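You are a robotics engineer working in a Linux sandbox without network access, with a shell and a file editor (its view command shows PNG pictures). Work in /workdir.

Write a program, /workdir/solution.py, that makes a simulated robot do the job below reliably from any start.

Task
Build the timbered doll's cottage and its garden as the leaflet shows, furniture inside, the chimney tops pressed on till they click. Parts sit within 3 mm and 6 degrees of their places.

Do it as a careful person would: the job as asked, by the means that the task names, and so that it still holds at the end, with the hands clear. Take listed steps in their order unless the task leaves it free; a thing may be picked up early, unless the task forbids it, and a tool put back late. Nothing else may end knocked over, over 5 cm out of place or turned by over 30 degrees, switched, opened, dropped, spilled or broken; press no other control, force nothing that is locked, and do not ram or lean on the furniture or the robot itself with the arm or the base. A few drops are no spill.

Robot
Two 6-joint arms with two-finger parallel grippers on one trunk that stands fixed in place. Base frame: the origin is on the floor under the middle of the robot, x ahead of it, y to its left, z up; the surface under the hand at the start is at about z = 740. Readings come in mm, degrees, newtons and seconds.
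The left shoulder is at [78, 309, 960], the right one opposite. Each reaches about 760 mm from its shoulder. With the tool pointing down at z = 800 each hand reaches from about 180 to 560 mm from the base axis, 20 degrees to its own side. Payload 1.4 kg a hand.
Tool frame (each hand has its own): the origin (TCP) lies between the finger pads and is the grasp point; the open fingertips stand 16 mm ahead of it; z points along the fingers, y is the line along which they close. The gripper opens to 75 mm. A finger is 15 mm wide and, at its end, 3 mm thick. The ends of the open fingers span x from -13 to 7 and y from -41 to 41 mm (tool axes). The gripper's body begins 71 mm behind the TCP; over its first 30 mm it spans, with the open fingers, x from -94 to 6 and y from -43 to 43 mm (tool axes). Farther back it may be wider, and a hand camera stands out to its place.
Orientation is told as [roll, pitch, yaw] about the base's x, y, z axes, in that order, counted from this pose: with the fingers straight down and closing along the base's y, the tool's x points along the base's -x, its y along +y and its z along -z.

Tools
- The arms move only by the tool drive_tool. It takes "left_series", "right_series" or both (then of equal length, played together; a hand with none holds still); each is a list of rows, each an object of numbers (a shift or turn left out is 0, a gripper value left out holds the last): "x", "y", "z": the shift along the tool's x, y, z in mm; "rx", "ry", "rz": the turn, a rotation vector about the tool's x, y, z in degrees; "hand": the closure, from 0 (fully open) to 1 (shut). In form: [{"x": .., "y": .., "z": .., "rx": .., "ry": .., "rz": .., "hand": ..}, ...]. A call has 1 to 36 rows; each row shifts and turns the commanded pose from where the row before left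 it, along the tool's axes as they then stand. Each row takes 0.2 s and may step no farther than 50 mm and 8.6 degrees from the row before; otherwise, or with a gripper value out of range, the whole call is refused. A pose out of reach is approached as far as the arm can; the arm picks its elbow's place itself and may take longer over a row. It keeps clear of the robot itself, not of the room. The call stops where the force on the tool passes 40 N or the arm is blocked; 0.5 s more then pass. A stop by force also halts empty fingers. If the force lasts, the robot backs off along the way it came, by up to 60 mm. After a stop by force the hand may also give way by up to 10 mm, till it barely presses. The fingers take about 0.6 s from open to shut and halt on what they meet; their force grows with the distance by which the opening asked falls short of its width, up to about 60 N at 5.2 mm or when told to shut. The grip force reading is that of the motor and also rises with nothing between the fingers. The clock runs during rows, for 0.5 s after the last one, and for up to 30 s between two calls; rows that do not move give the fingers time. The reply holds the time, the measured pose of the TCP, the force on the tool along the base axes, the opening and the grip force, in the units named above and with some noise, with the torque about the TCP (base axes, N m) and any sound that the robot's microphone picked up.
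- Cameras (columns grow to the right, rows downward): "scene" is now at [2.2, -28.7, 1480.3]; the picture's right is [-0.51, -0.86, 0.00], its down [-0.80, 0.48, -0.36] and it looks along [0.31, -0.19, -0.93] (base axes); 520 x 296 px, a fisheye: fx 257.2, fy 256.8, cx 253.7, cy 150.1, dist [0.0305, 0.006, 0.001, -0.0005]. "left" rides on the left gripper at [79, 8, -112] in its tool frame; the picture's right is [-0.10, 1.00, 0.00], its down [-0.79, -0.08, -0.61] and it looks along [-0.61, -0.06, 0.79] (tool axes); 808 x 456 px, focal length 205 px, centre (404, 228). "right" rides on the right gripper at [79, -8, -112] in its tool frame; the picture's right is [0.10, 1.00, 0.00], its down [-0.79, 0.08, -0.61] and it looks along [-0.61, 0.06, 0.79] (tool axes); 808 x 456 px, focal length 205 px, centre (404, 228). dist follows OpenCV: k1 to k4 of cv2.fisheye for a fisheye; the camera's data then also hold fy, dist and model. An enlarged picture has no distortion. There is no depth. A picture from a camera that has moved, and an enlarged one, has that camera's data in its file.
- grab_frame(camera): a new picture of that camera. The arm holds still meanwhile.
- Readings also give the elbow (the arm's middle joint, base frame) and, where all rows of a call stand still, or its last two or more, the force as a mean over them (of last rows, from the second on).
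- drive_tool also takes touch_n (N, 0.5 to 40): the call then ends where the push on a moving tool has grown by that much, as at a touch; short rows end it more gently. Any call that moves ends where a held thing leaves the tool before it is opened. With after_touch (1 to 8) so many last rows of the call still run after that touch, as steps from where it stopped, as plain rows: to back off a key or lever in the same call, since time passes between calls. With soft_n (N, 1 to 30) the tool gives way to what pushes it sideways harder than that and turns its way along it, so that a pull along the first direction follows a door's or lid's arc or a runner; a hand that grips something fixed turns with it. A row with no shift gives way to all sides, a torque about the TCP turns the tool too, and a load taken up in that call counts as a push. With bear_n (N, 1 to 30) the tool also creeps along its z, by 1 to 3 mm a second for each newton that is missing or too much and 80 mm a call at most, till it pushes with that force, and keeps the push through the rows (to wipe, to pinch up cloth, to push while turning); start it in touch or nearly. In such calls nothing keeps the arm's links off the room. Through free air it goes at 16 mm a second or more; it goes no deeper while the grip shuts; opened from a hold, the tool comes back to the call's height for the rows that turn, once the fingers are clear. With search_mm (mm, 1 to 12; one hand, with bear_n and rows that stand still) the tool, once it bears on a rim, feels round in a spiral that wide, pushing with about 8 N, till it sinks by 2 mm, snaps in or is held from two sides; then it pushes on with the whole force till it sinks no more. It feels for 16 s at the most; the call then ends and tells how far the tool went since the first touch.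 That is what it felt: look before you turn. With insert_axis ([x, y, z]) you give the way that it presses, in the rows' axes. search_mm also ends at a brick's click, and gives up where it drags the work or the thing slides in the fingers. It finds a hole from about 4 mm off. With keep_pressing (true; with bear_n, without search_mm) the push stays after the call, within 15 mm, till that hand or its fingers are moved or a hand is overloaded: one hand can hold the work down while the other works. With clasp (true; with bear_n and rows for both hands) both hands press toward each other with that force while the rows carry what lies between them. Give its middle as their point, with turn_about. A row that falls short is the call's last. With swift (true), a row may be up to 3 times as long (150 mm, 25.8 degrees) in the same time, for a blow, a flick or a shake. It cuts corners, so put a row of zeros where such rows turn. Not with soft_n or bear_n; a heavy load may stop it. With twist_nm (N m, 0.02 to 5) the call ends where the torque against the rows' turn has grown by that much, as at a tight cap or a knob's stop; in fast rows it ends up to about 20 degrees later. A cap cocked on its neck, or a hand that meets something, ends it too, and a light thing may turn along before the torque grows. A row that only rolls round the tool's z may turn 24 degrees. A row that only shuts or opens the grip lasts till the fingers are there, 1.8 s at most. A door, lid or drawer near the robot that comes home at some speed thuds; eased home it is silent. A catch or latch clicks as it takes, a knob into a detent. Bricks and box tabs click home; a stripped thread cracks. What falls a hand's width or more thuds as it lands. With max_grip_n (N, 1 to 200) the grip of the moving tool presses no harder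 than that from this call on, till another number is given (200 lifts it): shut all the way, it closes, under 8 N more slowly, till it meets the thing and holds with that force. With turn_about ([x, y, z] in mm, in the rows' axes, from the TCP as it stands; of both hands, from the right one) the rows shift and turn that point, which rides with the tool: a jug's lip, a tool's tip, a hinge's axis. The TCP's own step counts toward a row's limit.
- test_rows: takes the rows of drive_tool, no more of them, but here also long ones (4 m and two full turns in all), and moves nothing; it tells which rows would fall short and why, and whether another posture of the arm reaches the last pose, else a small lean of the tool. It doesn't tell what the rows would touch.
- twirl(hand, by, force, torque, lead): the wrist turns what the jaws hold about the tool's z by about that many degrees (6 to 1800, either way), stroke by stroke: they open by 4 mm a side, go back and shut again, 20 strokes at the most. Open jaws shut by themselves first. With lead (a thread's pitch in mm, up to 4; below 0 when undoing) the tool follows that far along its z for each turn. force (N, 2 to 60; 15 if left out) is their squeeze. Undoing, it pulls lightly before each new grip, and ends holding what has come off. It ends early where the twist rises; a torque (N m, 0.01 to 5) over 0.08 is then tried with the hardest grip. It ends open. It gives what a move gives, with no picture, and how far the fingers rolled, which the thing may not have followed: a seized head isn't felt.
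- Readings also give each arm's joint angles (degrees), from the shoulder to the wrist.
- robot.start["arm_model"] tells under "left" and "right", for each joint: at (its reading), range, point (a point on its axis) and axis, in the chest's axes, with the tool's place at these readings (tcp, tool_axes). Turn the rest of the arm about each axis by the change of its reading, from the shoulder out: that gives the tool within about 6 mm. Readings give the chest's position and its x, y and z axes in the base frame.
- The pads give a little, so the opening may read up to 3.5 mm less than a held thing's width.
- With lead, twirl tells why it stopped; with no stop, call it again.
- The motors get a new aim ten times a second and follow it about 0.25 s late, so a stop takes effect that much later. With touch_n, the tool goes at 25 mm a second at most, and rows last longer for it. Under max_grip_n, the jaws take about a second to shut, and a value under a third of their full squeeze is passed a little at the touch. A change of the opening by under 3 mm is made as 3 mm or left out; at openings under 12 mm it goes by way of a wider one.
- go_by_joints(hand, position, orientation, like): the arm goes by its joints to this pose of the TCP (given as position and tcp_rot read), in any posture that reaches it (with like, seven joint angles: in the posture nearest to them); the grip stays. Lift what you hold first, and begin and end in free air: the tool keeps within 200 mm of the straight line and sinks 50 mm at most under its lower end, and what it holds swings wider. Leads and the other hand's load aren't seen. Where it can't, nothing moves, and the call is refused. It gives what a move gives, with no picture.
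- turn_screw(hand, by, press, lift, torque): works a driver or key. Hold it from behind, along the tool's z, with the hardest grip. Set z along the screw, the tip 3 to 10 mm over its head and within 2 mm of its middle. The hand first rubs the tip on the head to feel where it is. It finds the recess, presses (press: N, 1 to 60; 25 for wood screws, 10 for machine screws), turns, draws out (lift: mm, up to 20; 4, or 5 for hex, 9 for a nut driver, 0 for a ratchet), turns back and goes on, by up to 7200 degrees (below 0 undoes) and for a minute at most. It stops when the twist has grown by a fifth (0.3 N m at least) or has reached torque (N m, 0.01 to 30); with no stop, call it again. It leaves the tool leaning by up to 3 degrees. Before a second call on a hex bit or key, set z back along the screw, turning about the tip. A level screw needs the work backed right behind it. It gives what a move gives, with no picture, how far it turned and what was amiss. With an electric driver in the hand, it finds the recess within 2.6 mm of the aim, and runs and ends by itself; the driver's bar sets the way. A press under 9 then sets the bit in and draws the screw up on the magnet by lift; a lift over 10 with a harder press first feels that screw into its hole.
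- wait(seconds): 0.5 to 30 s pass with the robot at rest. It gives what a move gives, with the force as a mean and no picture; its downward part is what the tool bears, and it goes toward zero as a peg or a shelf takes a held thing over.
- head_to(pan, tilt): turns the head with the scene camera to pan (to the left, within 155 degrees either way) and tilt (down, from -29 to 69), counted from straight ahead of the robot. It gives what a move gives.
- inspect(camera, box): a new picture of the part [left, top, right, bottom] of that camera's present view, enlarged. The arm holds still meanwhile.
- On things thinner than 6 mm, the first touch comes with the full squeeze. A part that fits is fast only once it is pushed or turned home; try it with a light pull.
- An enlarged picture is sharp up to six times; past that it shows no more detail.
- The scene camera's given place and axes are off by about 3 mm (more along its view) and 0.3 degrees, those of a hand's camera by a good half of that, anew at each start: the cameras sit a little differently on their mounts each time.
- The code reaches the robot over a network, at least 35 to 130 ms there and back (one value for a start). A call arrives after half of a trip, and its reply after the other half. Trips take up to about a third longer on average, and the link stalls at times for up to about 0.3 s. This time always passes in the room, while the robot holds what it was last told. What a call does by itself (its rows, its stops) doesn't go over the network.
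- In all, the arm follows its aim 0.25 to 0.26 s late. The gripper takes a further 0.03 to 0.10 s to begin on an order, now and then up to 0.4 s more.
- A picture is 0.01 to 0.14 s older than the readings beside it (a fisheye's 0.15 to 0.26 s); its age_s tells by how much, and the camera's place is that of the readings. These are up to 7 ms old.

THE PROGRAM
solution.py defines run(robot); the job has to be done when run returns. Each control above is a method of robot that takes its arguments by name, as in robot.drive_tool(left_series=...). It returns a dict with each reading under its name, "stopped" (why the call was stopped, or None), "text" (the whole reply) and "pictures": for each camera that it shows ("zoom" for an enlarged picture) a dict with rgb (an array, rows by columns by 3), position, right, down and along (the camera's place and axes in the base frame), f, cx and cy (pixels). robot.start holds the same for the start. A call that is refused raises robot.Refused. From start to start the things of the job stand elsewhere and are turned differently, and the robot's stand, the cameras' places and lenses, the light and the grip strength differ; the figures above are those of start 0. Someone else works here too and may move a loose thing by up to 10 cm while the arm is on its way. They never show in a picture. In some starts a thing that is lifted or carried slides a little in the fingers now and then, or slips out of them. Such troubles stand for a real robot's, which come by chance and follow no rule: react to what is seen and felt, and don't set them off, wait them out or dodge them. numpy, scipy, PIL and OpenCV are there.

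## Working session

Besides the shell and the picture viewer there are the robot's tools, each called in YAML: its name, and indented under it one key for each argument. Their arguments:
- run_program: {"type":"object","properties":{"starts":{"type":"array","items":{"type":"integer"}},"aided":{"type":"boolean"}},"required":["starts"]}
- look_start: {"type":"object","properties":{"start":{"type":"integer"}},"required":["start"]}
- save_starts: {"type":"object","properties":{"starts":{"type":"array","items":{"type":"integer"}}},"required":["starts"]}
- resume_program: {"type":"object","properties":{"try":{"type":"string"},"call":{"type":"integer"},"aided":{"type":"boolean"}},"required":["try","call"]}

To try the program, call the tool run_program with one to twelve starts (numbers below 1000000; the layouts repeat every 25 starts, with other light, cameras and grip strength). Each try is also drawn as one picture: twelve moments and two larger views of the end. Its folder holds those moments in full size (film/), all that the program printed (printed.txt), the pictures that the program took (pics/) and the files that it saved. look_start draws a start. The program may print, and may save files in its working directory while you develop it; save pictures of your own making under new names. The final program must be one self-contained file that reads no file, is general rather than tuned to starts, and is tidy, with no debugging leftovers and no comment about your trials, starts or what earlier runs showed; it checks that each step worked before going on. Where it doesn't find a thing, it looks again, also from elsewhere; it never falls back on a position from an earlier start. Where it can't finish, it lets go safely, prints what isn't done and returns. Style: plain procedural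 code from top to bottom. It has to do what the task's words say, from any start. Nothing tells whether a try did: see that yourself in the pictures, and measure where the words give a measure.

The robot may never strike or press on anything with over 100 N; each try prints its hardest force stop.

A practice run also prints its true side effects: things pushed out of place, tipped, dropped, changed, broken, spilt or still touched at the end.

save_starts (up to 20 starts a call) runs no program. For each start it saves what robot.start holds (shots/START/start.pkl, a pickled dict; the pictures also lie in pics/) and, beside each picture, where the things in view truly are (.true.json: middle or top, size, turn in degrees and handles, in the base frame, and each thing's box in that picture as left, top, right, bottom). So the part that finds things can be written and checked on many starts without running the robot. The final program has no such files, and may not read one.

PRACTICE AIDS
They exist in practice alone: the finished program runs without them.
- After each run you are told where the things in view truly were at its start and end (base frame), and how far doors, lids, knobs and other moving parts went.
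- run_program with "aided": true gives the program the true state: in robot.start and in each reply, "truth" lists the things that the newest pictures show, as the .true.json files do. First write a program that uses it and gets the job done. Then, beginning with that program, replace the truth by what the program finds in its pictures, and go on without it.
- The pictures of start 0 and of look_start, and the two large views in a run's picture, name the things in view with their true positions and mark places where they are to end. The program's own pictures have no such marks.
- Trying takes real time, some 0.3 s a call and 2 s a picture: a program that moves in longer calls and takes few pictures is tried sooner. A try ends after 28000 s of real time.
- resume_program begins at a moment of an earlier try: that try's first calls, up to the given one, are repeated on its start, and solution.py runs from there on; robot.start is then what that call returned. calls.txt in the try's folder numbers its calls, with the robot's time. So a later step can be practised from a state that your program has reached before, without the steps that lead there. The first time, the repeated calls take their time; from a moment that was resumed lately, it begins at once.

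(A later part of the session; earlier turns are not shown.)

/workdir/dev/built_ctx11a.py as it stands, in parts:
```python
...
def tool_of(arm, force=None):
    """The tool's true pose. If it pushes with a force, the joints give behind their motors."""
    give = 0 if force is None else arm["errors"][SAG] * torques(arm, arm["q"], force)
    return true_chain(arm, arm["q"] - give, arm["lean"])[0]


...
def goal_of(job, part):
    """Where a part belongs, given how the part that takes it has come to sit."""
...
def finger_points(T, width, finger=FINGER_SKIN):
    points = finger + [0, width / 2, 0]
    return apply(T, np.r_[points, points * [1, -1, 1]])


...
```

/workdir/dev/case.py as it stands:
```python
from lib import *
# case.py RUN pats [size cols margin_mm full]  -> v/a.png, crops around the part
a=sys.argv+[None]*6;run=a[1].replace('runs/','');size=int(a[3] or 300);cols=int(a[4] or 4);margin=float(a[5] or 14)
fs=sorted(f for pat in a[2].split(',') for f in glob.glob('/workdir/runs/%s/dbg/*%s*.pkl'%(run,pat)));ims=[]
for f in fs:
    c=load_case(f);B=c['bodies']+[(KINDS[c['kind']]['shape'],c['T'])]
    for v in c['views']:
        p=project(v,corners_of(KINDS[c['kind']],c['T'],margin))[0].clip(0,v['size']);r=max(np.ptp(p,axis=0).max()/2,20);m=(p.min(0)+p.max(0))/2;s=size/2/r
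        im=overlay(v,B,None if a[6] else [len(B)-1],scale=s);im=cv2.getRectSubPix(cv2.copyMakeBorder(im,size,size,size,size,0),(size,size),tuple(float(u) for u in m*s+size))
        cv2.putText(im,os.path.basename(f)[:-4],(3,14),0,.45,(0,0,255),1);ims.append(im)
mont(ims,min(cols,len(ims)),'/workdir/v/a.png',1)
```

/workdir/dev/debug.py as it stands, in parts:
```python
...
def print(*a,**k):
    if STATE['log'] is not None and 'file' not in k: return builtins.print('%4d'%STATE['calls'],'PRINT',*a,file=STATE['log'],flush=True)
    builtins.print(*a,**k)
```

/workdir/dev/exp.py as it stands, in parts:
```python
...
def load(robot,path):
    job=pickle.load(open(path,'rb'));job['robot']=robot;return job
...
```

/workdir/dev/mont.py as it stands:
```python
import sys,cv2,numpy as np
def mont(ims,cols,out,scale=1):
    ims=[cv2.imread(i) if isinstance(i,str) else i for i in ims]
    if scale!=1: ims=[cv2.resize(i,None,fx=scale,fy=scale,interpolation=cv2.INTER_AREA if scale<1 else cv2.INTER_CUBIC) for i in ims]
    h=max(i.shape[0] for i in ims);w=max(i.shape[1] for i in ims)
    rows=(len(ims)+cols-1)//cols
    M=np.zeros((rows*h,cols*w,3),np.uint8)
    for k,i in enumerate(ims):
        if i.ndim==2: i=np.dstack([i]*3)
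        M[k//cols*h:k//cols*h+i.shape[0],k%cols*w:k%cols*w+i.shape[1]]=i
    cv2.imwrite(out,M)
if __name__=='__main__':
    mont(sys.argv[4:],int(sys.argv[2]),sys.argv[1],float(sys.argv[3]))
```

```bash
cd /workdir; awk '$1>=820 && $1<=915' runs/050_start10/log.txt | grep -v "hover\|aligned\|    q \| q [0-9]" | cut -c1-190 | sed 's/np.float64//g'
```

```text
 820    pressed 20 [ 1.36  0.48 -0.  ] give [1.81 1.79 5.27] bias [-0.98  1.31] F [-4.1 -2.2 21.6] 0
 821    pressed 22 [ 0.62  1.02 -0.  ] give [1.95 1.96 5.74] bias [-0.98  0.6 ] F [-1.2 -0.9 24.6] 0
 822    pressed 24 [ 0.47  1.41 -3.37] give [2.07 2.13 6.18] bias [-0.98 -0.39] F [-5.7 -1.8 23.4] 0
 823    pressed 26 [ 0.68  1.55 -3.13] give [2.24 2.3  6.7 ] bias [-0.98 -1.47] F [-4.8 -1.3 26.1] 0
 824    pressed 28 [ 0.8   1.47 -3.21] give [2.42 2.49 7.22] bias [-0.98 -2.5 ] F [-6.2 -0.5 27.5] 0
 825    REPLY right stopped in row 1 (right hand): the arm was blocked (hand on something outside); the commanded pose is now the measured one ['stopped in row 1 (right hand): the arm was bl
 825 PRINT pressing the pot: the right arm was stopped: stopped in row 1 (right hand): the arm was blocked (hand on something outside); the commanded pose is now the measured one
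 829    stack roof 0.75 ['0.83'] [ 1.03  1.82 -0.08] [ 0.3  -0.01  0.07]
 829    stack chimney 0.65 ['0.83'] [ 0.48  1.58 -0.15] [  0.37  -0.45 179.23]
 830    placed 0.73 off 1.72 angle 0.52 [1.06 1.9  1.53]
 831 pot press [((14.0), 'right', 30), ((14.0), 'right', 30), ((14.0), 'right', 30), ((14.1), 'right', 30)]
 836    last look 0.56 [ 0.55 -0.26  0.38] [ 0.09 -0.28  0.2 ]
 838    close_on [ 1.14 -3.25 -1.6 ] [0.02 0.44 0.03]
 839    close_on [ 0.62 -1.68  0.88] [-0.06  0.07  0.01]
 840    close_on [1.89 0.08 1.41] [ 0.26 -0.47 -0.05]
 841    close_on [-1.16 -0.5  -1.04] [ 0.    0.28 -0.15]
 842    grip 10.6 12 51.9
 842 SAVED held clock 1540 real 1398 cpu 293
 843    pressed 2 [ 0.38 -0.16 -0.  ] give [ 0.27 -0.01  0.55] bias [ 4.26 -0.12] F [1.6 1.  3.8] 0
 844    pressed 4 [ 0.6  -0.02 -0.  ] give [ 0.54 -0.02  1.09] bias [ 4.26 -0.11] F [-0.8  0.1  5.4] 0
 845    pressed 6 [ 1.17  0.2  -0.  ] give [ 0.82 -0.03  1.64] bias [ 4.26 -0.25] F [-1.2  0.9  8.5] 0
 846    pressed 8 [ 1.5   0.12 -0.  ] give [ 1.09 -0.05  2.19] bias [ 4.26 -0.33] F [0.  1.7 9.6] 0
 847    REPLY right None ['heard: snap']
 847    pressed 10 [ 1.5  -0.77  0.  ] give [ 1.35 -0.07  2.71] bias [4.26 0.21] F [-4.9 -1.9 10.9] 1
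 848    pressed 7 [ 1.22 -1.03 -0.22] give [ 0.95 -0.05  1.9 ] bias [4.26 0.93] F [-3.3 -0.8  8. ] 1
 849    pressed 4 [ 1.21 -1.2  -0.8 ] give [ 0.54 -0.03  1.09] bias [4.26 1.77] F [-6.3 -2.6  4.1] 1
 850    pressed 3 [ 1.17 -0.9  -1.  ] give [ 0.41 -0.02  0.82] bias [4.26 2.39] F [-7.1 -3.7  2. ] 1
 851    pressed 2 [ 1.1  -1.06 -0.66] give [ 0.27 -0.02  0.54] bias [4.26 3.14] F [2.  1.1 4.8] 1
 852    pressed 1 [ 1.09 -0.95 -1.03] give [ 0.13 -0.01  0.27] bias [4.26 3.81] F [-4.4 -2.3  1.9] 1
 856    stack roof 0.83 ['0.90', '0.96'] [0.35 1.87 0.44] [-0.1   0.61 -0.33]
 856    stack chimney 0.74 ['0.90', '0.96'] [1.34 2.   0.45] [  0.2   -0.47 179.27]
 857    pressed 1 [ 0.27  2.01 -0.  ] give [ 0.13 -0.01  0.27] bias [4.26 2.4 ] F [-1.9 -1.2  2.5] 1
 858    pressed 1 [ 0.25  1.96 -0.  ] give [ 0.13 -0.01  0.27] bias [4.26 1.03] F [-2.6  0.1  2.7] 1
 859    pressed 1 [ 0.14  1.76 -0.  ] give [ 0.13 -0.01  0.27] bias [ 4.26 -0.21] F [0.9 0.3 2.3] 1
 860    pressed 1 [ 0.26  1.57 -0.  ] give [ 0.13 -0.01  0.27] bias [ 4.26 -1.3 ] F [2.5 1.7 5.1] 1
 861    pressed 1 [ 0.42  1.47 -0.  ] give [ 0.13 -0.01  0.27] bias [ 4.26 -2.33] F [2.3 1.8 5.1] 1
 862    pressed 1 [ 0.25  1.47 -0.  ] give [ 0.14 -0.01  0.27] bias [ 4.26 -3.36] F [2.7 2.1 5. ] 1
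 864    stack roof 0.83 ['0.91', '0.96'] [0.32 1.66 0.4 ] [-0.13  0.63 -0.39]
 864    stack chimney 0.79 ['0.91', '0.96'] [1.03 1.94 0.5 ] [  0.32  -0.6  179.19]
 865    pressed 1 [ 0.37  1.16 -0.  ] give [ 0.14 -0.01  0.27] bias [ 4.26 -4.18] F [-2.4  2.   4.8] 1
 866    pressed 1 [ 0.32  1.16 -0.  ] give [ 0.14 -0.01  0.27] bias [ 4.26 -4.99] F [-0.5  1.5  4.5] 1
 867    pressed 1 [0.37 0.95 0.03] give [ 0.14 -0.01  0.27] bias [ 4.26 -5.65] F [-0.3  1.1  5.4] 1
 868    pressed 1 [0.38 0.84 0.04] give [ 0.14 -0.01  0.27] bias [ 4.26 -6.24] F [-0.1  1.2  4.4] 1
 869    pressed 1 [0.42 0.52 0.04] give [ 0.14 -0.    0.27] bias [ 4.26 -6.6 ] F [1.3 2.1 4.4] 1
 870    pressed 1 [0.44 0.43 0.01] give [ 0.14 -0.    0.27] bias [ 4.26 -6.9 ] F [1.5 2.6 6.4] 1
 872    stack roof 0.82 ['0.91', '0.96'] [0.38 0.78 0.4 ] [-0.12  0.71 -0.38]
 872    stack chimney 0.79 ['0.91', '0.96'] [0.83 1.1  0.56] [  0.47  -0.76 179.09]
 873    pressed 1 [-0.04  0.42  0.12] give [ 0.14 -0.    0.27] bias [ 4.26 -7.2 ] F [2.6 3.  5.9] 1
 874    pressed 1 [-0.04  0.33  0.03] give [ 0.14 -0.    0.27] bias [ 4.26 -7.43] F [1.9 2.2 4.6] 1
 876    stack roof 0.82 ['0.89', '0.96'] [0.41 0.34 0.39] [-0.08  0.72 -0.36]
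 876    stack chimney 0.80 ['0.89', '0.96'] [0.75 0.66 0.59] [  0.62  -0.9  178.99]
 881    stack roof 0.78 ['0.84', '0.96'] [-0.19 -2.95  0.58] [0.01 0.98 0.08]
 881    stack chimney 0.70 ['0.84', '0.96'] [ 0.62 -3.21  0.8 ] [  0.8   -0.9  178.99]
 882 pot press [((14.3), 'right', 30), ((14.3), 'right', 30), ((14.5), 'right', 29), ((14.5), 'right', 29)]
 887    last look 0.76 [-0.49  0.13  0.25] [-0.22 -0.56  0.09]
 889    close_on [3.15 1.34 1.98] [ 0.14 -0.5  -0.01]
 890    close_on [1.7  0.75 2.12] [ 0.23 -0.5  -0.09]
 891    close_on [0.59 0.4  2.11] [ 0.18 -0.28 -0.08]
 892    close_on [ 0.58 -0.09  2.1 ] [ 0.1  -0.39 -0.09]
 893    grip 10.8 12 52.1
 893 SAVED held clock 1594 real 1470 cpu 305
 897    stack roof 0.89 ['0.91', '0.94'] [ 0.03 -2.8   0.76] [0.02 1.48 0.04]
 897    stack chimney 0.81 ['0.91', '0.94'] [ 1.94 -3.12  0.82] [  1.21  -0.61 179.22]
 898    pressed 1 [ 0.28 -2.87 -0.32] give [0.14 0.04 0.27] bias [6.29 2.57] F [-9.3 -4.1  0.6] 1
 899    pressed 1 [ 0.75 -2.48 -0.08] give [0.14 0.04 0.27] bias [6.29 4.3 ] F [-5.6 -2.3  2.6] 1
 900    pressed 1 [ 0.91 -2.39 -0.  ] give [0.14 0.04 0.27] bias [6.29 5.98] F [-5.6 -2.5  0.7] 1
 901    pressed 1 [ 0.88 -1.32 -0.1 ] give [0.13 0.04 0.27] bias [6.29 6.9 ] F [-5.2 -2.6  0. ] 1
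 902    pressed 1 [ 0.88 -0.57 -0.1 ] give [0.13 0.04 0.27] bias [6.29 7.3 ] F [-5.7 -3.5  1.3] 1
 903    pressed 1 [ 0.87 -0.48 -0.01] give [0.13 0.04 0.27] bias [6.29 7.64] F [-5.6 -2.8  0.4] 1
 906    stack roof 0.89 ['0.87', '0.92'] [ 0.12 -0.51  0.86] [0.07 1.74 0.04]
 906    stack chimney 0.78 ['0.87', '0.92'] [ 2.69 -0.75  0.86] [  1.43  -0.2  179.43]
 911    stack roof 0.86 ['0.85', '0.92'] [-0.25 -0.41  0.67] [0.15 1.3  0.11]
 911    stack chimney 0.82 ['0.85', '0.92'] [ 0.86 -0.8   0.34] [  1.18  -0.02 179.61]
 912 SAVED pot clock 1612 real 1500 cpu 311
```

```bash
cd /workdir; for s in 3 5 7 8 9 10 17; do echo "== S$s"; awk '/pot press/{if(o)print o; o=$1" tilt "$6$7; n=0} /close_on/{c=$0} /pressed/{ if($3>n){n=$3;last=$0}} /snap/{o=o" SNAP@"n+2} /PRINT/{o=o" STOP@"n} /stack roof/{r=$(NF-5)" "$(NF-4)" "$(NF-3)" "$(NF-1); s=s" | "$0} /SAVED (pot|chim)/{if(o)print o; o=""}' runs/050_start$s/log.txt | cut -c1-100; done; awk '$1>=790 && $1<=820' runs/050_start10/log.txt | grep -v "hover\|aligned\|    q \| q [0-9]" | cut -c1-190 | sed 's/np.float64//g'
```

```text
== S3
737 tilt 30),(np.float64(13.0), SNAP@10
853 tilt 30),(np.float64(14.1), SNAP@12
907 tilt 31),(np.float64(14.3),
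== S5
724 tilt 10),(np.float64(9.5), SNAP@14
 STOP@14
861 tilt 10),(np.float64(9.6), SNAP@12
== S7
 STOP@
1012 tilt 30),(np.float64(16.2), STOP@26
1043 tilt 40),(np.float64(16.5), SNAP@10
1133 tilt 40),(np.float64(16.6), SNAP@14
== S8
945 tilt 10),(np.float64(9.3), SNAP@8
1097 tilt 10),(np.float64(9.8), SNAP@10
== S9
1017 tilt 31),(np.float64(15.1), STOP@28
1047 tilt 30),(np.float64(15.2), STOP@28
1079 tilt 40),(np.float64(16.3), SNAP@8
 STOP@8
1346 tilt 30),(np.float64(14.7), SNAP@10
== S10
 STOP@
799 tilt 30),(np.float64(13.8), STOP@28
831 tilt 30),(np.float64(14.0), SNAP@10
882 tilt 30),(np.float64(14.3),
 STOP@1
973 tilt 30),(np.float64(13.7), SNAP@18
== S17
 STOP@
831 tilt 30),(np.float64(14.2), SNAP@12
929 tilt 31),(np.float64(14.0), SNAP@12
 792    held 0.72 ['0.71', '1.00'] [-0.07 -0.02  0.09] [-0.14 -0.1   0.03] sd [0.24 0.31 0.16]
 792    bearer 0.77 [-0.16  0.69  0.02] [  0.38  -0.33 179.74]
 793    lowered to 7 errors 1.92 0.02 [-0.2  2.   7.9]
 793    entered 1.92 0.02
 798    placed 0.84 off 1.70 angle 0.46 [0.94 0.58 1.47]
 799 pot press [((13.8), 'right', 30), ((13.8), 'right', 30), ((13.8), 'right', 30), ((13.9), 'right', 30)]
 804    last look 0.81 [-0.33  0.12  0.28] [ 0.55 -0.08 -0.11]
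 806    close_on [-1.54  4.51  0.2 ] [-0.32  0.23 -0.1 ]
 807    close_on [1.82 3.   1.41] [ 0.01 -0.61  0.2 ]
 808    close_on [-1.96 -0.88 -1.87] [-0.34  0.39  0.07]
 809    close_on [1.11 0.12 1.48] [ 0.07 -0.22  0.05]
 810    grip 10.8 12 52.3
 810 SAVED held clock 1502 real 1363 cpu 289
 811    pressed 2 [ 0.22  0.03 -0.  ] give [0.18 0.18 0.53] bias [-0.98  3.49] F [-7.4 -1.9  0.7] 0
 812    pressed 4 [ 0.41 -0.08 -0.  ] give [0.36 0.36 1.06] bias [-0.98  3.55] F [-1.6 -0.4  3.5] 0
 813    pressed 6 [ 0.5   0.24 -0.  ] give [0.54 0.55 1.58] bias [-0.98  3.38] F [-7.  -1.7  4.2] 0
 814    pressed 8 [ 0.61  0.3  -0.  ] give [0.72 0.73 2.11] bias [-0.98  3.16] F [-1.5 -0.8  8.8] 0
 815    pressed 10 [ 0.88  0.14 -0.  ] give [0.9  0.9  2.63] bias [-0.98  3.07] F [-4.6 -1.  10.4] 0
 816    pressed 12 [ 0.95  0.2  -0.  ] give [1.08 1.08 3.16] bias [-0.98  2.93] F [ 1.1 -1.8 13.9] 0
 817    pressed 14 [ 0.99  0.42 -0.  ] give [1.26 1.25 3.68] bias [-0.98  2.63] F [-3.8 -0.8 15.2] 0
 818    pressed 16 [ 1.06  0.67 -0.  ] give [1.45 1.44 4.22] bias [-0.98  2.17] F [-5.3 -1.1 17.1] 0
 819    pressed 18 [ 1.12  0.74 -0.  ] give [1.63 1.62 4.74] bias [-0.98  1.65] F [-3.9 -1.7 19.6] 0
 820    pressed 20 [ 1.36  0.48 -0.  ] give [1.81 1.79 5.27] bias [-0.98  1.31] F [-4.1 -2.2 21.6] 0
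```

```bash
cd /workdir; awk '$1>=868 && $1<=882' runs/050_start10/moves.txt | cut -c1-230; cat > dev/t.py <<'EOF'
from lib import *
import re
for s in (3,5,7,8,9,10,17):
    L=open(f'/workdir/runs/050_start{s}/log.txt').read().split('\n')
    for i,l in enumerate(L):
        if 'SAVED held' in l and 'pressed 2 ' in L[i+1]:
            c=int(l.split()[0]);job=pickle.load(open(f'/workdir/runs/050_start{s}/job{c}.pkl','rb'))
            p=next(p for p in job['parts'] if p['hand']);arm=job['arms'][p['hand']];T=tool_of(arm)
            P=finger_points(T,arm['width']);cap=goal_of(job,p)[2,3]
            over=P[(abs(P[:,0])<12)&(abs(P[:,1]+48)<18)]
            res=''
            for m in L[i+1:i+22]:
                if 'snap' in m: res='snap '+L[L.index(m)+1].split()[2];break
                if 'PRINT' in m: res='STOP';break
            print(s,c,'tip over cap %.1f'%(over[:,2].min()-cap),'closing dir',T[:3,1],'tcp',T[:3,3]-goal_of(job,p)[:3,3],res)
EOF
python3 dev/t.py
```

```text
868 1562.9 right 1 [ -3.02 -36.02 181.81] q [ 23.61  45.    55.09  57.69 108.89  36.42] dq [-0.82 -0.05  1.14 -0.91 -0.79 -0.71] lag [ 1.07 -5.65 -5.15] F [-0.1  1.2  4.4] w 10.6
869 1563.7 right 1 [ -2.99 -36.34 181.81] q [ 23.52  44.99  55.09  57.7  108.7   36.33] dq [-0.8  -0.12  1.28 -1.   -0.62 -0.68] lag [ 1.04 -5.93 -5.14] F [1.3 2.1 4.4] w 10.6
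870 1564.5 right 1 [ -2.97 -36.43 181.77] q [ 23.51  44.95  55.18  57.62 108.7   36.32] dq [-0.83 -0.13  1.28 -0.97 -0.64 -0.71] lag [ 1.02 -6.2  -5.1 ] F [1.5 2.6 6.4] w 10.6
871 LOOK right f 283 found 0.91 [-2.49  1.03  0.22] [-0.   -0.39 -0.08] sd [0.72 0.72 0.57]
872 LOOK left f 352 found 0.96 [-1.34 -0.38 -0.16] [ 0.08 -0.14 -0.08] sd [0.19 0.24 0.25]
873 1566.9 right 1 [ -3.03 -36.93 181.93] q [ 23.34  44.37  56.22  56.74 108.2   35.89] dq [-0.96  0.28  0.52 -0.41 -0.89 -0.78] lag [ 1.46 -6.5  -5.19] F [2.6 3.  5.9] w 10.6
874 1567.7 right 1 [ -3.03 -37.02 181.84] q [ 23.33  44.38  56.23  56.74 108.21  35.89] dq [-0.98  0.23  0.59 -0.45 -0.91 -0.81] lag [ 1.46 -6.7  -5.1 ] F [1.9 2.2 4.6] w 10.6
875 LOOK right f 283 found 0.89 [-2.47  1.29  0.19] [-0.06 -0.39 -0.12] sd [0.7  0.72 0.56]
876 LOOK left f 351 found 0.96 [-1.4  -0.33 -0.27] [ 0.09 -0.16 -0.08] sd [0.19 0.22 0.25]
877 1570.2 right 1 [ -3.15 -37.07 182.31] q [ 23.39  44.33  56.21  56.78 108.21  35.88] dq [-0.06  0.05  0.01 -0.04 -0.    0.02] lag [ 0.3  -0.5  -0.44] F [1.3 1.7 3.6] w 10.6
878 1571.2 right 1 [ -1.86 -36.59 182.47] q [ 23.47  44.39  56.18  56.48 108.29  36.1 ] dq [-0.13 -0.01  0.04  0.26 -0.08 -0.2 ] lag [-0.79 -1.61 -0.5 ] F [ 0.8 -0.3  2. ] w 23.6
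879 1573.1 right 7 [-17.39 -38.1  207.57] q [ 24.09  42.13  53.91  62.38 108.22  36.61] dq [ 0.13 -1.95 -0.49 -0.31 -0.4   0.03] lag [ 1.81  3.3  19.27] F [-0.4 -0.3 -1.7] w 23.6
880 LOOK right f 337 found 0.84 [-3.74  0.38 -0.87] [ 0.03 -0.57 -0.1 ] sd [0.81 0.67 0.53]
881 LOOK left f 353 found 0.96 [-1.31 -0.45 -0.31] [ 0.1  -0.18 -0.1 ] sd [0.2  0.23 0.25]
882 1576.4 right 4 [-18.31 -37.66 237.49] q [ 24.19  38.68  53.86  62.37 108.28  36.61] dq [ 0.05 -2.   -0.45 -0.28 -0.46  0.03] lag [ 0.69  2.18 19.55] F [-3.5 -2.6 -3. ] w 23.6
3 748 tip over cap 3.3 closing dir [-0.  1. -0.] tcp [-3.96  0.02 20.27] snap 10
3 863 tip over cap 0.8 closing dir [0.01 1.   0.  ] tcp [-7.42 -1.26 17.85] snap 12
5 734 tip over cap 0.8 closing dir [-0.47  0.88 -0.  ] tcp [-1.85 -0.02 17.67] snap 14
5 874 tip over cap 2.0 closing dir [-1.    0.01 -0.  ] tcp [-0.17 -0.64 18.9 ] snap 12
7 1023 tip over cap -0.0 closing dir [-0.5   0.86  0.01] tcp [-2.84 -2.45 16.99] STOP
7 1054 tip over cap 3.4 closing dir [-0.88  0.47 -0.01] tcp [-0.35 -4.84 19.7 ] snap 10
7 1143 tip over cap 2.2 closing dir [-0.84  0.54  0.  ] tcp [-3.33 -5.99 18.56] snap 14
8 956 tip over cap 1.0 closing dir [-0.28  0.96 -0.  ] tcp [-2.51 -0.15 17.87] snap 8
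8 1109 tip over cap 1.8 closing dir [ 0.01  1.   -0.01] tcp [-1.92 -0.32 18.75] snap 10
9 1026 tip over cap 1.4 closing dir [-0.87  0.5  -0.  ] tcp [-4.77 -6.69 18.42] STOP
9 1058 tip over cap 0.8 closing dir [-0.  1.  0.] tcp [-2.66 -0.79 17.81] STOP
9 1089 tip over cap 1.7 closing dir [0.49 0.87 0.  ] tcp [-3.82  2.67 18.03] snap 8
9 1356 tip over cap 1.4 closing dir [-0.87  0.49  0.  ] tcp [-2.4  -5.05 18.42] snap 10
10 810 tip over cap 0.3 closing dir [-0.86  0.51  0.  ] tcp [-3.24 -6.43 17.35] STOP
10 842 tip over cap 1.4 closing dir [0.27 0.96 0.01] tcp [-5.07  2.78 18.38] snap 10
10 983 tip over cap 0.5 closing dir [-0.87  0.5   0.  ] tcp [-1.86 -6.06 17.51] snap 18
17 842 tip over cap 1.2 closing dir [ 0.5   0.86 -0.  ] tcp [-2.6   3.26 18.21] snap 12
17 941 tip over cap 0.9 closing dir [-0.96  0.27  0.  ] tcp [-2.38 -5.92 17.87] snap 12
```

```bash
cd /workdir; sed -n 1,24p src/e_plan.py; sed -n 60,148p src/e_plan.py
```

```text
# ---------------------------------------------------------------------------
# Planning: clearances, paths and grips
# ---------------------------------------------------------------------------

TRAVEL_ROOM = 14.0  # what a travelling arm keeps clear, as it trails its command
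LEVERS = np.radians([700, 700, 480, 300, 230, 170.0])  # millimetres per degree of each joint, at the most


def other_hand(hand):
    return HANDS[1 - HANDS.index(hand)]


def link_poses(T, points, axes):
    ends = [points[1], points[2], points[3], apply(T, WRIST)]
    along = [unit(b - a) for a, b in zip(ends, ends[1:])]
    return [pose(a, np.column_stack([np.cross(axes[2], z), axes[2], z])) for a, z in zip(ends, along)]


def finger_poses(T, width):
    return [T @ pose((0, side * max(width, 0) / 2, 0)) for side in (-1, 1)]


        low.append(middle - half)
        high.append(middle + half)
    return np.concatenate(planes), np.concatenate(low), np.concatenate(high)


def surroundings(job, hand, without=(), other_arm=True):
    """What an arm and its load have to keep clear of."""
    arm = job["arms"][hand]
    return obstacles(FIXED + [(ROOM, np.eye(4)), (TRUNK, arm["kit"])] + part_bodies(job, [arm["held"], *without])
                     + arm_bodies(job["arms"][other_hand(hand)]) * other_arm)


def clearance(around, points, limit):
    """The least distance from points to the obstacles, up to limit; negative inside of them."""
    planes, low, high = around
    near = np.flatnonzero((low < points.max(0) + limit).all(1) & (high > points.min(0) - limit).all(1))
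    apart = 0.0
    for k in range(3):
        apart = apart + np.maximum(np.maximum(low[near, k] - points[:, k, None], points[:, k, None] - high[near, k]), 0) ** 2
    i, j = np.nonzero(apart < limit ** 2)
    if not len(i):
        return limit
    distance = (np.einsum("ijk,ik->ij", planes[near[j], :, :3], points[i]) + planes[near[j], :, 3]).max(1)
    return min(limit, np.where(apart[i, j] > 0, np.maximum(distance, np.sqrt(apart[i, j])), distance).min())


def finger_points(T, width, finger=FINGER_SKIN):
    points = finger + [0, width / 2, 0]
    return apply(T, np.r_[points, points * [1, -1, 1]])


def arm_clearance(arm, around, q, width, limit, load=None):
    """How clear the arm is at the angles q; its palm and links are given some room of their own."""
    T, P, A, _ = true_chain(arm, q, np.zeros(6))
    least = clearance(around, finger_points(T, width), limit)
    if load is not None:
        least = clearance(around, apply(T, load), max(least, 0.1)) if least > 0 else least
    for points in [apply(T, PALM_SKIN)] + [apply(L, link) for L, link in zip(link_poses(T, P, A), LINK_SKINS)]:
        if least > 0:
            least = min(least, clearance(around, points, least + 5) - 5)
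    return least


def load_of(arm):
    part = arm["held"]
    return apply(part["in hand"], KINDS[part["kind"]]["skin"]) if part else None


def way_is_clear(room_at, a, b):
    """Walks from the angles a to b in steps that the clearance found allows."""
    length, done = np.linalg.norm((b - a) * LEVERS) + 1e-6, 0.0
    while done < 1:
        room = room_at(a + (b - a) * done)
        if room < 0:
            return False
        done += (room + 7) / length
    return True


def plan_path(job, hand, goal):
    """Joint angles to pass on the way to goal, or None."""
    arm, around = job["arms"][hand], surroundings(job, hand)
    start, load = arm["q"], load_of(arm)
    ends = [min(TRAVEL_ROOM, arm_clearance(arm, around, q, arm["width"], TRAVEL_ROOM, load) - 1) for q in (start, goal)]

    def room_at(q):
        needed = min(end + 0.25 * np.linalg.norm((q - at) * LEVERS) for end, at in zip(ends, (start, goal)))
        return arm_clearance(arm, around, q, arm["width"], 36, load) - min(needed, TRAVEL_ROOM)

    if ends[1] < 0:
        return None
    if way_is_clear(room_at, start, goal):
        return [goal]
    low, high = arm["range"][:, 0] + 8, arm["range"][:, 1] - 8
    low[2], low[4], high[4] = STRAIGHT_ELBOW + 8, 20, 160
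    trees = [[(start, [])], [(goal, [])]]
    for attempt in range(400):
        mine, theirs = trees[attempt % 2], trees[1 - attempt % 2]
        q, trail = mine[job["dice"].integers(len(mine))]
        lift = np.array([0, -1.0, 0.3, 0.7, 0, 0]) * job["dice"].uniform(4, 30)
        new = np.clip(q + lift + job["dice"].normal(0, min(2 + attempt / 4, 22), 6), low, high)
        if room_at(new) < 0 or not way_is_clear(room_at, q, new):
            continue
        mine.append((new, trail + [q]))
        for there, rest in sorted(theirs, key=lambda node: np.linalg.norm((node[0] - new) * LEVERS))[:2]:
            if way_is_clear(room_at, new, there):
                path = trail + [q, new, there] + rest[::-1]
                return (path[::-1] if attempt % 2 else path)[1:]
    return None
```

```bash
cd /workdir; awk '$1>=1012 && $1<=1180' runs/050_start9/log.txt | grep -v "hover\|aligned\|    q \| q [0-9]\|pressed\|close_on" | cut -c1-170 | sed 's/np.float64//g'; awk '$1>=1089 && $1<=1112' runs/050_start9/log.txt | grep pressed | cut -c1-150
```

```text
1016    placed 0.62 off 2.11 angle 0.83 [ 1.43 -0.47  1.12]
1017 pot press [((15.1), 'right', 31), ((15.1), 'right', 31), ((15.2), 'right', 31), ((15.2), 'right', 31)]
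1023    last look 0.65 [-1.55 -0.01 -0.04] [0.16 0.19 0.13]
1026    grip 10.8 12 55.6
1026 SAVED held clock 1911 real 1678 cpu 351
1041    REPLY right stopped in row 1 (right hand): the arm was blocked (hand on something outside); the commanded pose is now the measured one ['stopped in row 1 (right h
1041 PRINT pressing the pot: the right arm was stopped: stopped in row 1 (right hand): the arm was blocked (hand on something outside); the commanded pose is now the meas
1045    stack roof 0.67 ['0.78'] [ 0.11 -1.32 -0.33] [ 0.23 -0.02 -0.11]
1045    stack chimney 0.68 ['0.78'] [-0.14 -0.66 -1.1 ] [  -0.35    0.16 -178.77]
1046    placed 0.74 off 1.94 angle 0.49 [ 0.14 -0.41  0.79]
1047 pot press [((15.2), 'right', 30), ((15.2), 'right', 30), ((15.2), 'right', 30), ((15.2), 'right', 30)]
1052    last look 0.60 [ 1.44 -1.15  0.51] [-0.09 -0.17 -0.04]
1058    grip 10.8 12 56.2
1058 SAVED held clock 1950 real 1719 cpu 355
1073    REPLY right stopped in row 1 (right hand): the arm was blocked (hand on something outside); the commanded pose is now the measured one ['stopped in row 1 (right h
1073 PRINT pressing the pot: the right arm was stopped: stopped in row 1 (right hand): the arm was blocked (hand on something outside); the commanded pose is now the meas
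1077    stack roof 0.83 ['0.90'] [-1.08 -3.54  0.56] [0.03 1.18 0.05]
1077    stack chimney 0.54 ['0.90'] [ 1.95 -3.73 -0.53] [  -0.78    0.41 -178.76]
1078    placed 0.68 off 1.65 angle 0.64 [ 1.68 -4.16  1.12]
1079 pot press [((16.2), 'right', 40), ((16.3), 'right', 30), ((16.3), 'right', 40), ((16.4), 'right', 30)]
1084    last look 0.52 [ 0.74 -0.36  0.39] [-0.13  0.05  0.14]
1089    grip 10.4 12 56.2
1089 SAVED held clock 1985 real 1754 cpu 359
1093    REPLY right None ['heard: snap']
1101    stack roof 0.75 ['0.89', '0.96'] [-0.8  -3.16  0.33] [-0.12  0.86 -0.16]
1101    stack chimney 0.66 ['0.89', '0.96'] [ 1.71 -3.73 -0.53] [  -0.72    0.42 -178.81]
1109    stack roof 0.80 ['0.89', '0.96'] [-0.11 -2.35  0.24] [-0.11  0.81 -0.22]
1109    stack chimney 0.68 ['0.89', '0.96'] [ 2.54 -3.08 -0.33] [  -0.97    0.24 -178.84]
1116    stack roof 0.80 ['0.89', '0.96'] [ 0.18 -1.09  0.15] [-0.07  0.84 -0.16]
1116    stack chimney 0.70 ['0.89', '0.96'] [ 3.39 -1.83 -0.12] [  -1.16   -0.32 -178.78]
1120    stack roof 0.81 ['0.90', '0.96'] [ 0.3 -0.2  0.1] [-0.04  0.9  -0.12]
1120    stack chimney 0.72 ['0.90', '0.96'] [ 4.37 -1.38 -0.05] [  -0.96   -2.16 -178.78]
1128    stack roof 0.80 ['0.88', '0.96'] [0.58 0.75 0.02] [ 0.    0.98 -0.05]
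1128    stack chimney 0.68 ['0.88', '0.96'] [ 5.07 -0.71 -0.17] [  -1.84   -3.48 -178.36]
1134    stack roof 0.80 ['0.81', '0.95'] [ 0.59  0.49 -0.04] [-0.08  0.95 -0.18]
1134    stack chimney 0.59 ['0.81', '0.95'] [ 3.94 -1.74 -1.14] [  -1.26   -1.77 -178.42]
1135 SAVED pot clock 2030 real 1830 cpu 370
1142    examined pot 2 ((1.078772916816131), (0.5198074378228357))
1142 pot take right w12.0 tilt 18 lean 0 total 8.9 at [-227.  -91.    5.] then goal tilt 69 lean 0 cost 3.3 sunk 7
1147    last look 0.90 [-0.38  0.36  0.16] [0.1  0.01 0.  ]
1150    grip 10.4 12 55.9
1151 pot goal  tilt 69 lean 0 cost 3.3 sunk 7
1151 SAVED held clock 2062 real 1849 cpu 377
1159    held 0.76 ['0.82', '0.99'] [-0.96 -3.89 -1.1 ] [-1.92  0.89 -1.33] sd [0.19 0.19 0.15]
1159    bearer 0.22 [ 6.03 -2.24 -1.67] [  -0.93   -2.14 -179.1 ]
1165    held 0.71 ['0.84', '0.93'] [ 0.34 -0.22  0.2 ] [ 0.01 -0.32  0.68] sd [0.22 0.24 0.15]
1165    bearer 0.20 [ 4.51 -2.92 -2.28] [  -0.79   -1.47 -178.64]
1165 PRINT advance: the chimney is not in its place
1166 pot table (put away)
1177 SAVED pot clock 2127 real 1886 cpu 382
1090    pressed 2 [ 0.47  0.48 -0.  ] give [ 0.37 -0.06  0.64] bias [ 4.96 -1.39] F [1.5 0.9 3.7] 0
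1091    pressed 4 [ 1.43  0.89 -0.  ] give [ 0.73 -0.12  1.28] bias [ 4.96 -2.01] F [-1.5  1.5  6.3] 0
1092    pressed 6 [ 1.86  0.85 -0.  ] give [ 1.1  -0.17  1.91] bias [ 4.96 -2.61] F [ 3.3  4.  10. ] 0
1093    pressed 8 [ 1.36  0.6  -1.52] give [ 1.47 -0.22  2.55] bias [ 4.96 -3.03] F [ 1.3  2.6 11.3] 1
1094    pressed 5 [ 1.    0.28 -1.36] give [ 0.93 -0.14  1.6 ] bias [ 4.96 -3.23] F [ 1.5  3.  10.9] 1
1095    pressed 3 [ 0.54 -0.03 -1.59] give [ 0.56 -0.08  0.96] bias [ 4.96 -3.21] F [-0.9  1.8  5.3] 1
1096    pressed 2 [ 0.45 -0.09 -1.51] give [ 0.37 -0.06  0.64] bias [ 4.96 -3.14] F [2.3 3.4 5.5] 1
1097    pressed 1 [ 0.24 -0.34 -1.92] give [ 0.19 -0.03  0.32] bias [ 4.96 -2.9 ] F [-2.8 -1.2  1.7] 1
1102    pressed 1 [ 0.5  -3.29 -0.  ] give [ 0.19 -0.03  0.32] bias [ 4.96 -0.6 ] F [-2.1  0.1  4.3] 1
1103    pressed 1 [ 0.36 -3.26 -0.  ] give [ 0.19 -0.03  0.32] bias [4.96 1.69] F [-1.5 -1.2  3.2] 1
1104    pressed 1 [ 0.16 -3.16  0.27] give [ 0.18 -0.03  0.32] bias [4.96 3.9 ] F [-5.4 -3.2  1.1] 1
1105    pressed 1 [ 0.37 -2.08  0.22] give [ 0.18 -0.03  0.32] bias [4.96 5.36] F [-5.6 -4.2  1.4] 1
1106    pressed 1 [ 0.24 -1.5   0.13] give [ 0.18 -0.03  0.32] bias [4.96 6.41] F [-8.5 -5.3  0.1] 1
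1107    pressed 1 [ 0.14 -1.06  0.27] give [ 0.18 -0.03  0.32] bias [4.96 7.15] F [-4.  -3.2  1.8] 1
1110    pressed 1 [ 0.28 -1.68 -0.  ] give [ 0.18 -0.03  0.31] bias [4.96 8.33] F [-6.1 -4.   0.1] 1
1111    pressed 1 [ 0.23 -0.87  0.01] give [ 0.18 -0.04  0.31] bias [4.96 8.94] F [-4.2 -4.9  1.7] 1
1112    pressed 1 [ 0.27 -0.64 -0.  ] give [ 0.18 -0.04  0.31] bias [4.96 9.38] F [-5.  -3.9  2.1] 1
```

```bash
cd /workdir; ls runs/050_start9/dbg | awk -F_ '$1>=1040 && $1<=1200' | tr '\n' ' '; python3 dev/case.py 050_start9 1077_chim,1128_chim,1134_chim,1165 400 4 14; sed -n 80,91p src/b_kit.py
```

```text
1045_chimney_stack.pkl 1045_roof_stack.pkl 1046_pot_placed.pkl 1052_pot_take.pkl 1077_chimney_stack.pkl 1077_roof_stack.pkl 1078_pot_placed.pkl 1084_pot_take.pkl 1101_chimney_stack.pkl 1101_roof_stack.pkl 1109_chimney_stack.pkl 1109_roof_stack.pkl 1116_chimney_stack.pkl 1116_roof_stack.pkl 1120_chimney_stack.pkl 1120_roof_stack.pkl 1128_chimney_stack.pkl 1128_roof_stack.pkl 1134_chimney_stack.pkl 1134_roof_stack.pkl 1142_pot_examined.pkl 1147_pot_take.pkl 1159_pot_held.pkl 1165_pot_held.pkl 1183_chimney_examined.pkl 1189_chimney_take.pkl def roof_solids():
    slabs = [solid([(s * x, y, z) for y in (-82, 82) for x, z in ((57.4, 2.4), (55, 0), (0, 59.6), (0, 54.8))], SLATE)
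             for s in (-1, 1)]
    peg = [(a * w, b * w - 48, z) for a in (-1, 1) for b in (-1, 1) for w, z in ((5, 69.4), (5, 76), (3.8, 78))]
    return slabs + [box(0, 0, 8, 163.2, 55.6, 68, TILE), box(0, -48, 20, 22, 49.6, 69.4, BRICK), solid(peg, PINE)]


def chimney_solids():
    pegs = [cone(0, y, 2.5, r, z0, z1, PINE, 12) for y in (-10, 10) for r, z0, z1 in ((2.5, 24, 29.4), (1.5, 29.4, 31))]
    return [box(0, 0, 20, 22, 0, 20, BRICK), box(0, 0, 22, 34, 20, 24, CAP)] + pegs
```

View /workdir/v/a.png

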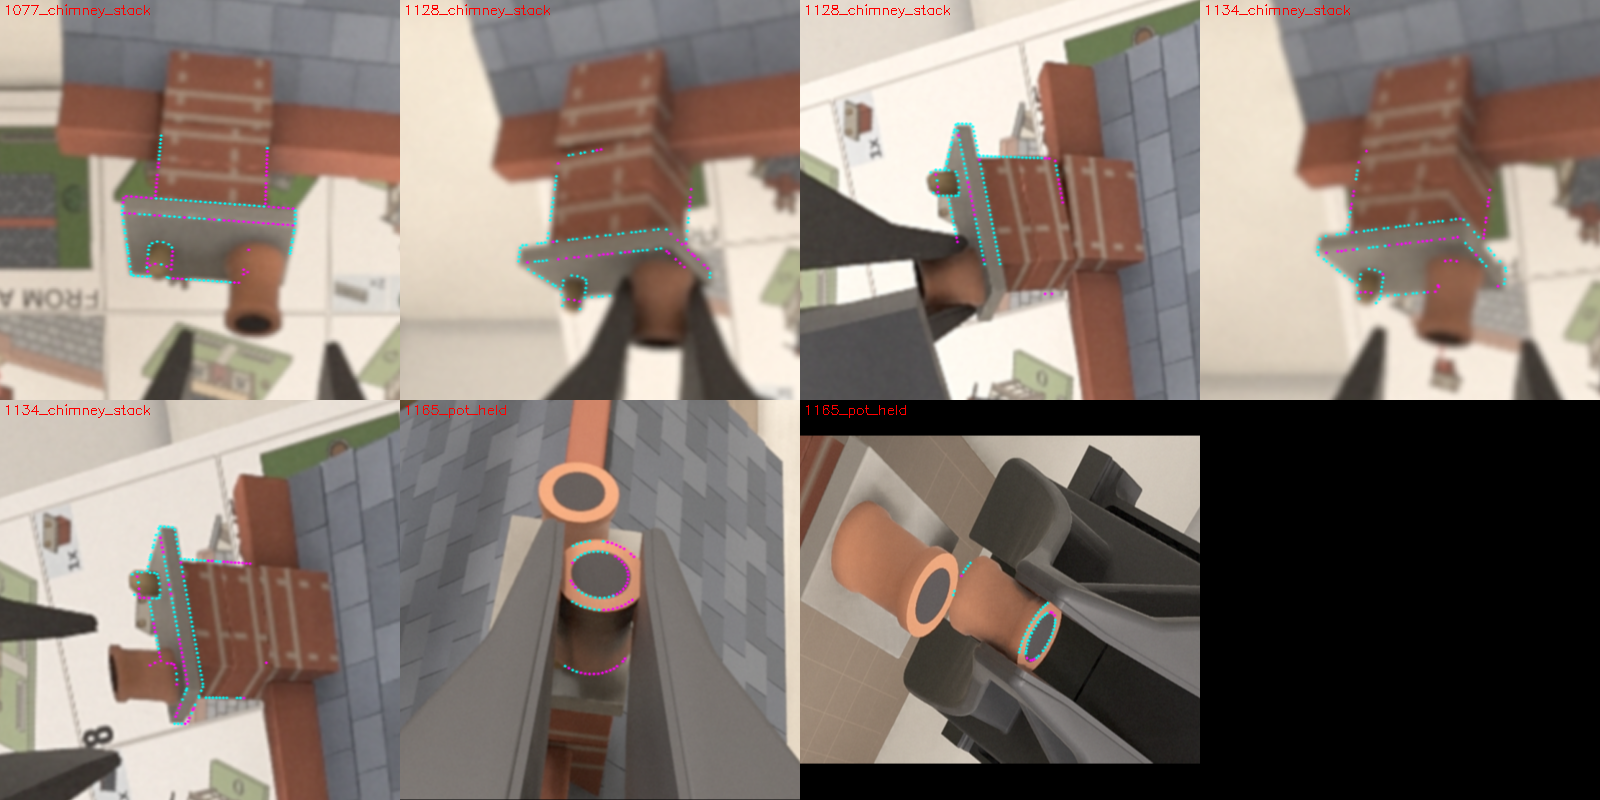

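```bash
cd /workdir; cat > dev/stack.py <<'EOF'
import sys,glob,re
for d in sorted(glob.glob('/workdir/runs/%s_start*'%sys.argv[1]),key=lambda d:int(d.split('start')[1])):
    L=open(d+'/log.txt').read().split('\n');out='';b=None;on=False
    v=lambda l:[float(x) for x in re.findall(r'\[([^\]\']*)\]',l)[0].split()]
    for i,l in enumerate(L):
        if 'SAVED gable' in l: on=True
        if not on: continue
        if ' placed ' in l: pl=v(l)
        if 'SAVED roof' in l: out+='roof y %.1f'%pl[1]
        if 'SAVED chimney' in l: out+=' chim %.1f,%.1f'%tuple(pl[:2])
        if ' bearer ' in l: b=v(l)
        if 'pot press' in l: out+='\n    %s before %.1f,%.1f:'%(l.split()[0],*b[:2])
        if 'snap' in l: out+=' snap'
        if 'PRINT' in l: out+=' STOP'
        if 'stack roof' in l: r=v(l);c=v(L[i+1]);out+=' (r%.1f c%.1f,%.1f)'%(r[1],c[0]-r[0],c[1]-r[1])
    print(d.split('/')[-1],out)
EOF
python3 dev/stack.py 050
```

```text
050_start0 
050_start3 roof y 1.1 chim -0.1,1.5
    737 before -0.1,1.2: snap (r0.8 c0.6,-0.2) (r0.8 c0.9,-0.1) (r0.6 c1.1,-0.2) (r0.5 c1.2,-0.2)
    853 before 0.4,1.9: snap (r0.9 c2.4,-0.3) (r1.1 c2.5,-0.2) (r0.9 c2.4,-0.2) (r0.7 c2.7,-0.3) (r3.0 c2.6,0.2)
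    907 before 0.4,1.9: (r2.7 c1.0,-0.3) (r1.6 c0.6,-0.9) (r0.6 c0.6,-0.9) (r0.5 c0.1,-0.7)
050_start5 roof y 0.6 chim -0.1,0.8
    724 before -0.1,1.3: snap (r2.2 c-0.2,0.4) (r2.0 c-0.2,0.1) (r1.3 c-0.2,-0.2) (r1.0 c-0.2,-0.3) (r0.6 c-0.2,-0.5) (r-1.0 c0.1,-0.3) STOP
    861 before 1.0,-0.6: snap (r0.0 c-0.1,-0.1) (r0.1 c-0.1,0.1)
050_start7 roof y -0.2 chim 0.8,0.1
    1012 before 0.9,-1.2: STOP (r-2.1 c1.2,0.9)
    1043 before 0.9,-1.2: snap (r-1.8 c-0.4,-0.4) (r-1.7 c-0.6,-0.3) (r-1.1 c-0.7,-0.2) (r-0.4 c-0.8,-0.2) (r-0.1 c-0.8,-0.4)
    1133 before 1.5,-0.3: snap (r1.2 c-0.2,-1.0) (r1.3 c-0.2,-1.0) (r1.1 c-0.2,-1.1) (r1.1 c-0.2,-0.8)
050_start8 roof y 0.6 chim 0.1,1.3
    945 before -0.5,2.2: snap (r1.3 c-0.0,0.4) (r1.1 c0.1,0.2) (r0.8 c0.1,0.1) (r0.5 c0.1,-0.1) (r0.5 c-0.0,-0.1)
    1097 before -0.8,0.4: snap (r0.8 c0.0,-0.8) (r0.7 c0.1,-0.6)
050_start9 roof y -1.0 chim -0.7,-2.8
    1017 before 0.9,-0.4: STOP (r-1.3 c-0.2,0.7)
    1047 before 0.9,-0.4: STOP (r-3.5 c3.0,-0.2)
    1079 before 0.9,-0.4: snap (r-3.2 c2.5,-0.6) (r-2.4 c2.6,-0.7) (r-1.1 c3.2,-0.7) (r-0.2 c4.1,-1.2) (r0.8 c4.5,-1.5) (r0.5 c3.4,-2.2) STOP chim -0.8,2.2
    1346 before -1.1,1.6: snap (r2.4 c0.1,-0.0) (r2.4 c0.2,-0.5) (r1.8 c0.1,-0.9) (r1.3 c-0.1,-0.9) (r0.9 c-0.2,-0.9) (r0.8 c-0.7,-0.4)
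050_start10 roof y 1.5 chim -0.7,1.1 STOP
    799 before -0.2,0.7: STOP (r1.8 c-0.6,-0.2)
    831 before -0.2,0.7: snap (r1.9 c1.0,0.1) (r1.7 c0.7,0.3) (r0.8 c0.4,0.3) (r0.3 c0.3,0.3) (r-3.0 c0.8,-0.3)
    882 before -0.2,0.7: (r-2.8 c1.9,-0.3) (r-0.5 c2.6,-0.2) (r-0.4 c1.1,-0.4) STOP
    973 before 1.1,0.2: snap (r1.0 c0.3,-0.6) (r1.4 c-0.0,0.3)
050_start17 roof y 0.5 chim -0.8,0.6
    831 before -0.9,-0.4: snap (r-0.1 c0.4,0.2) (r0.1 c0.9,0.0)
    929 before -0.3,-0.2: snap (r1.1 c0.4,-0.3) (r1.2 c0.4,-0.3) (r1.1 c0.4,-0.3) (r0.7 c0.4,-0.4) (r0.7 c0.0,0.1)
```

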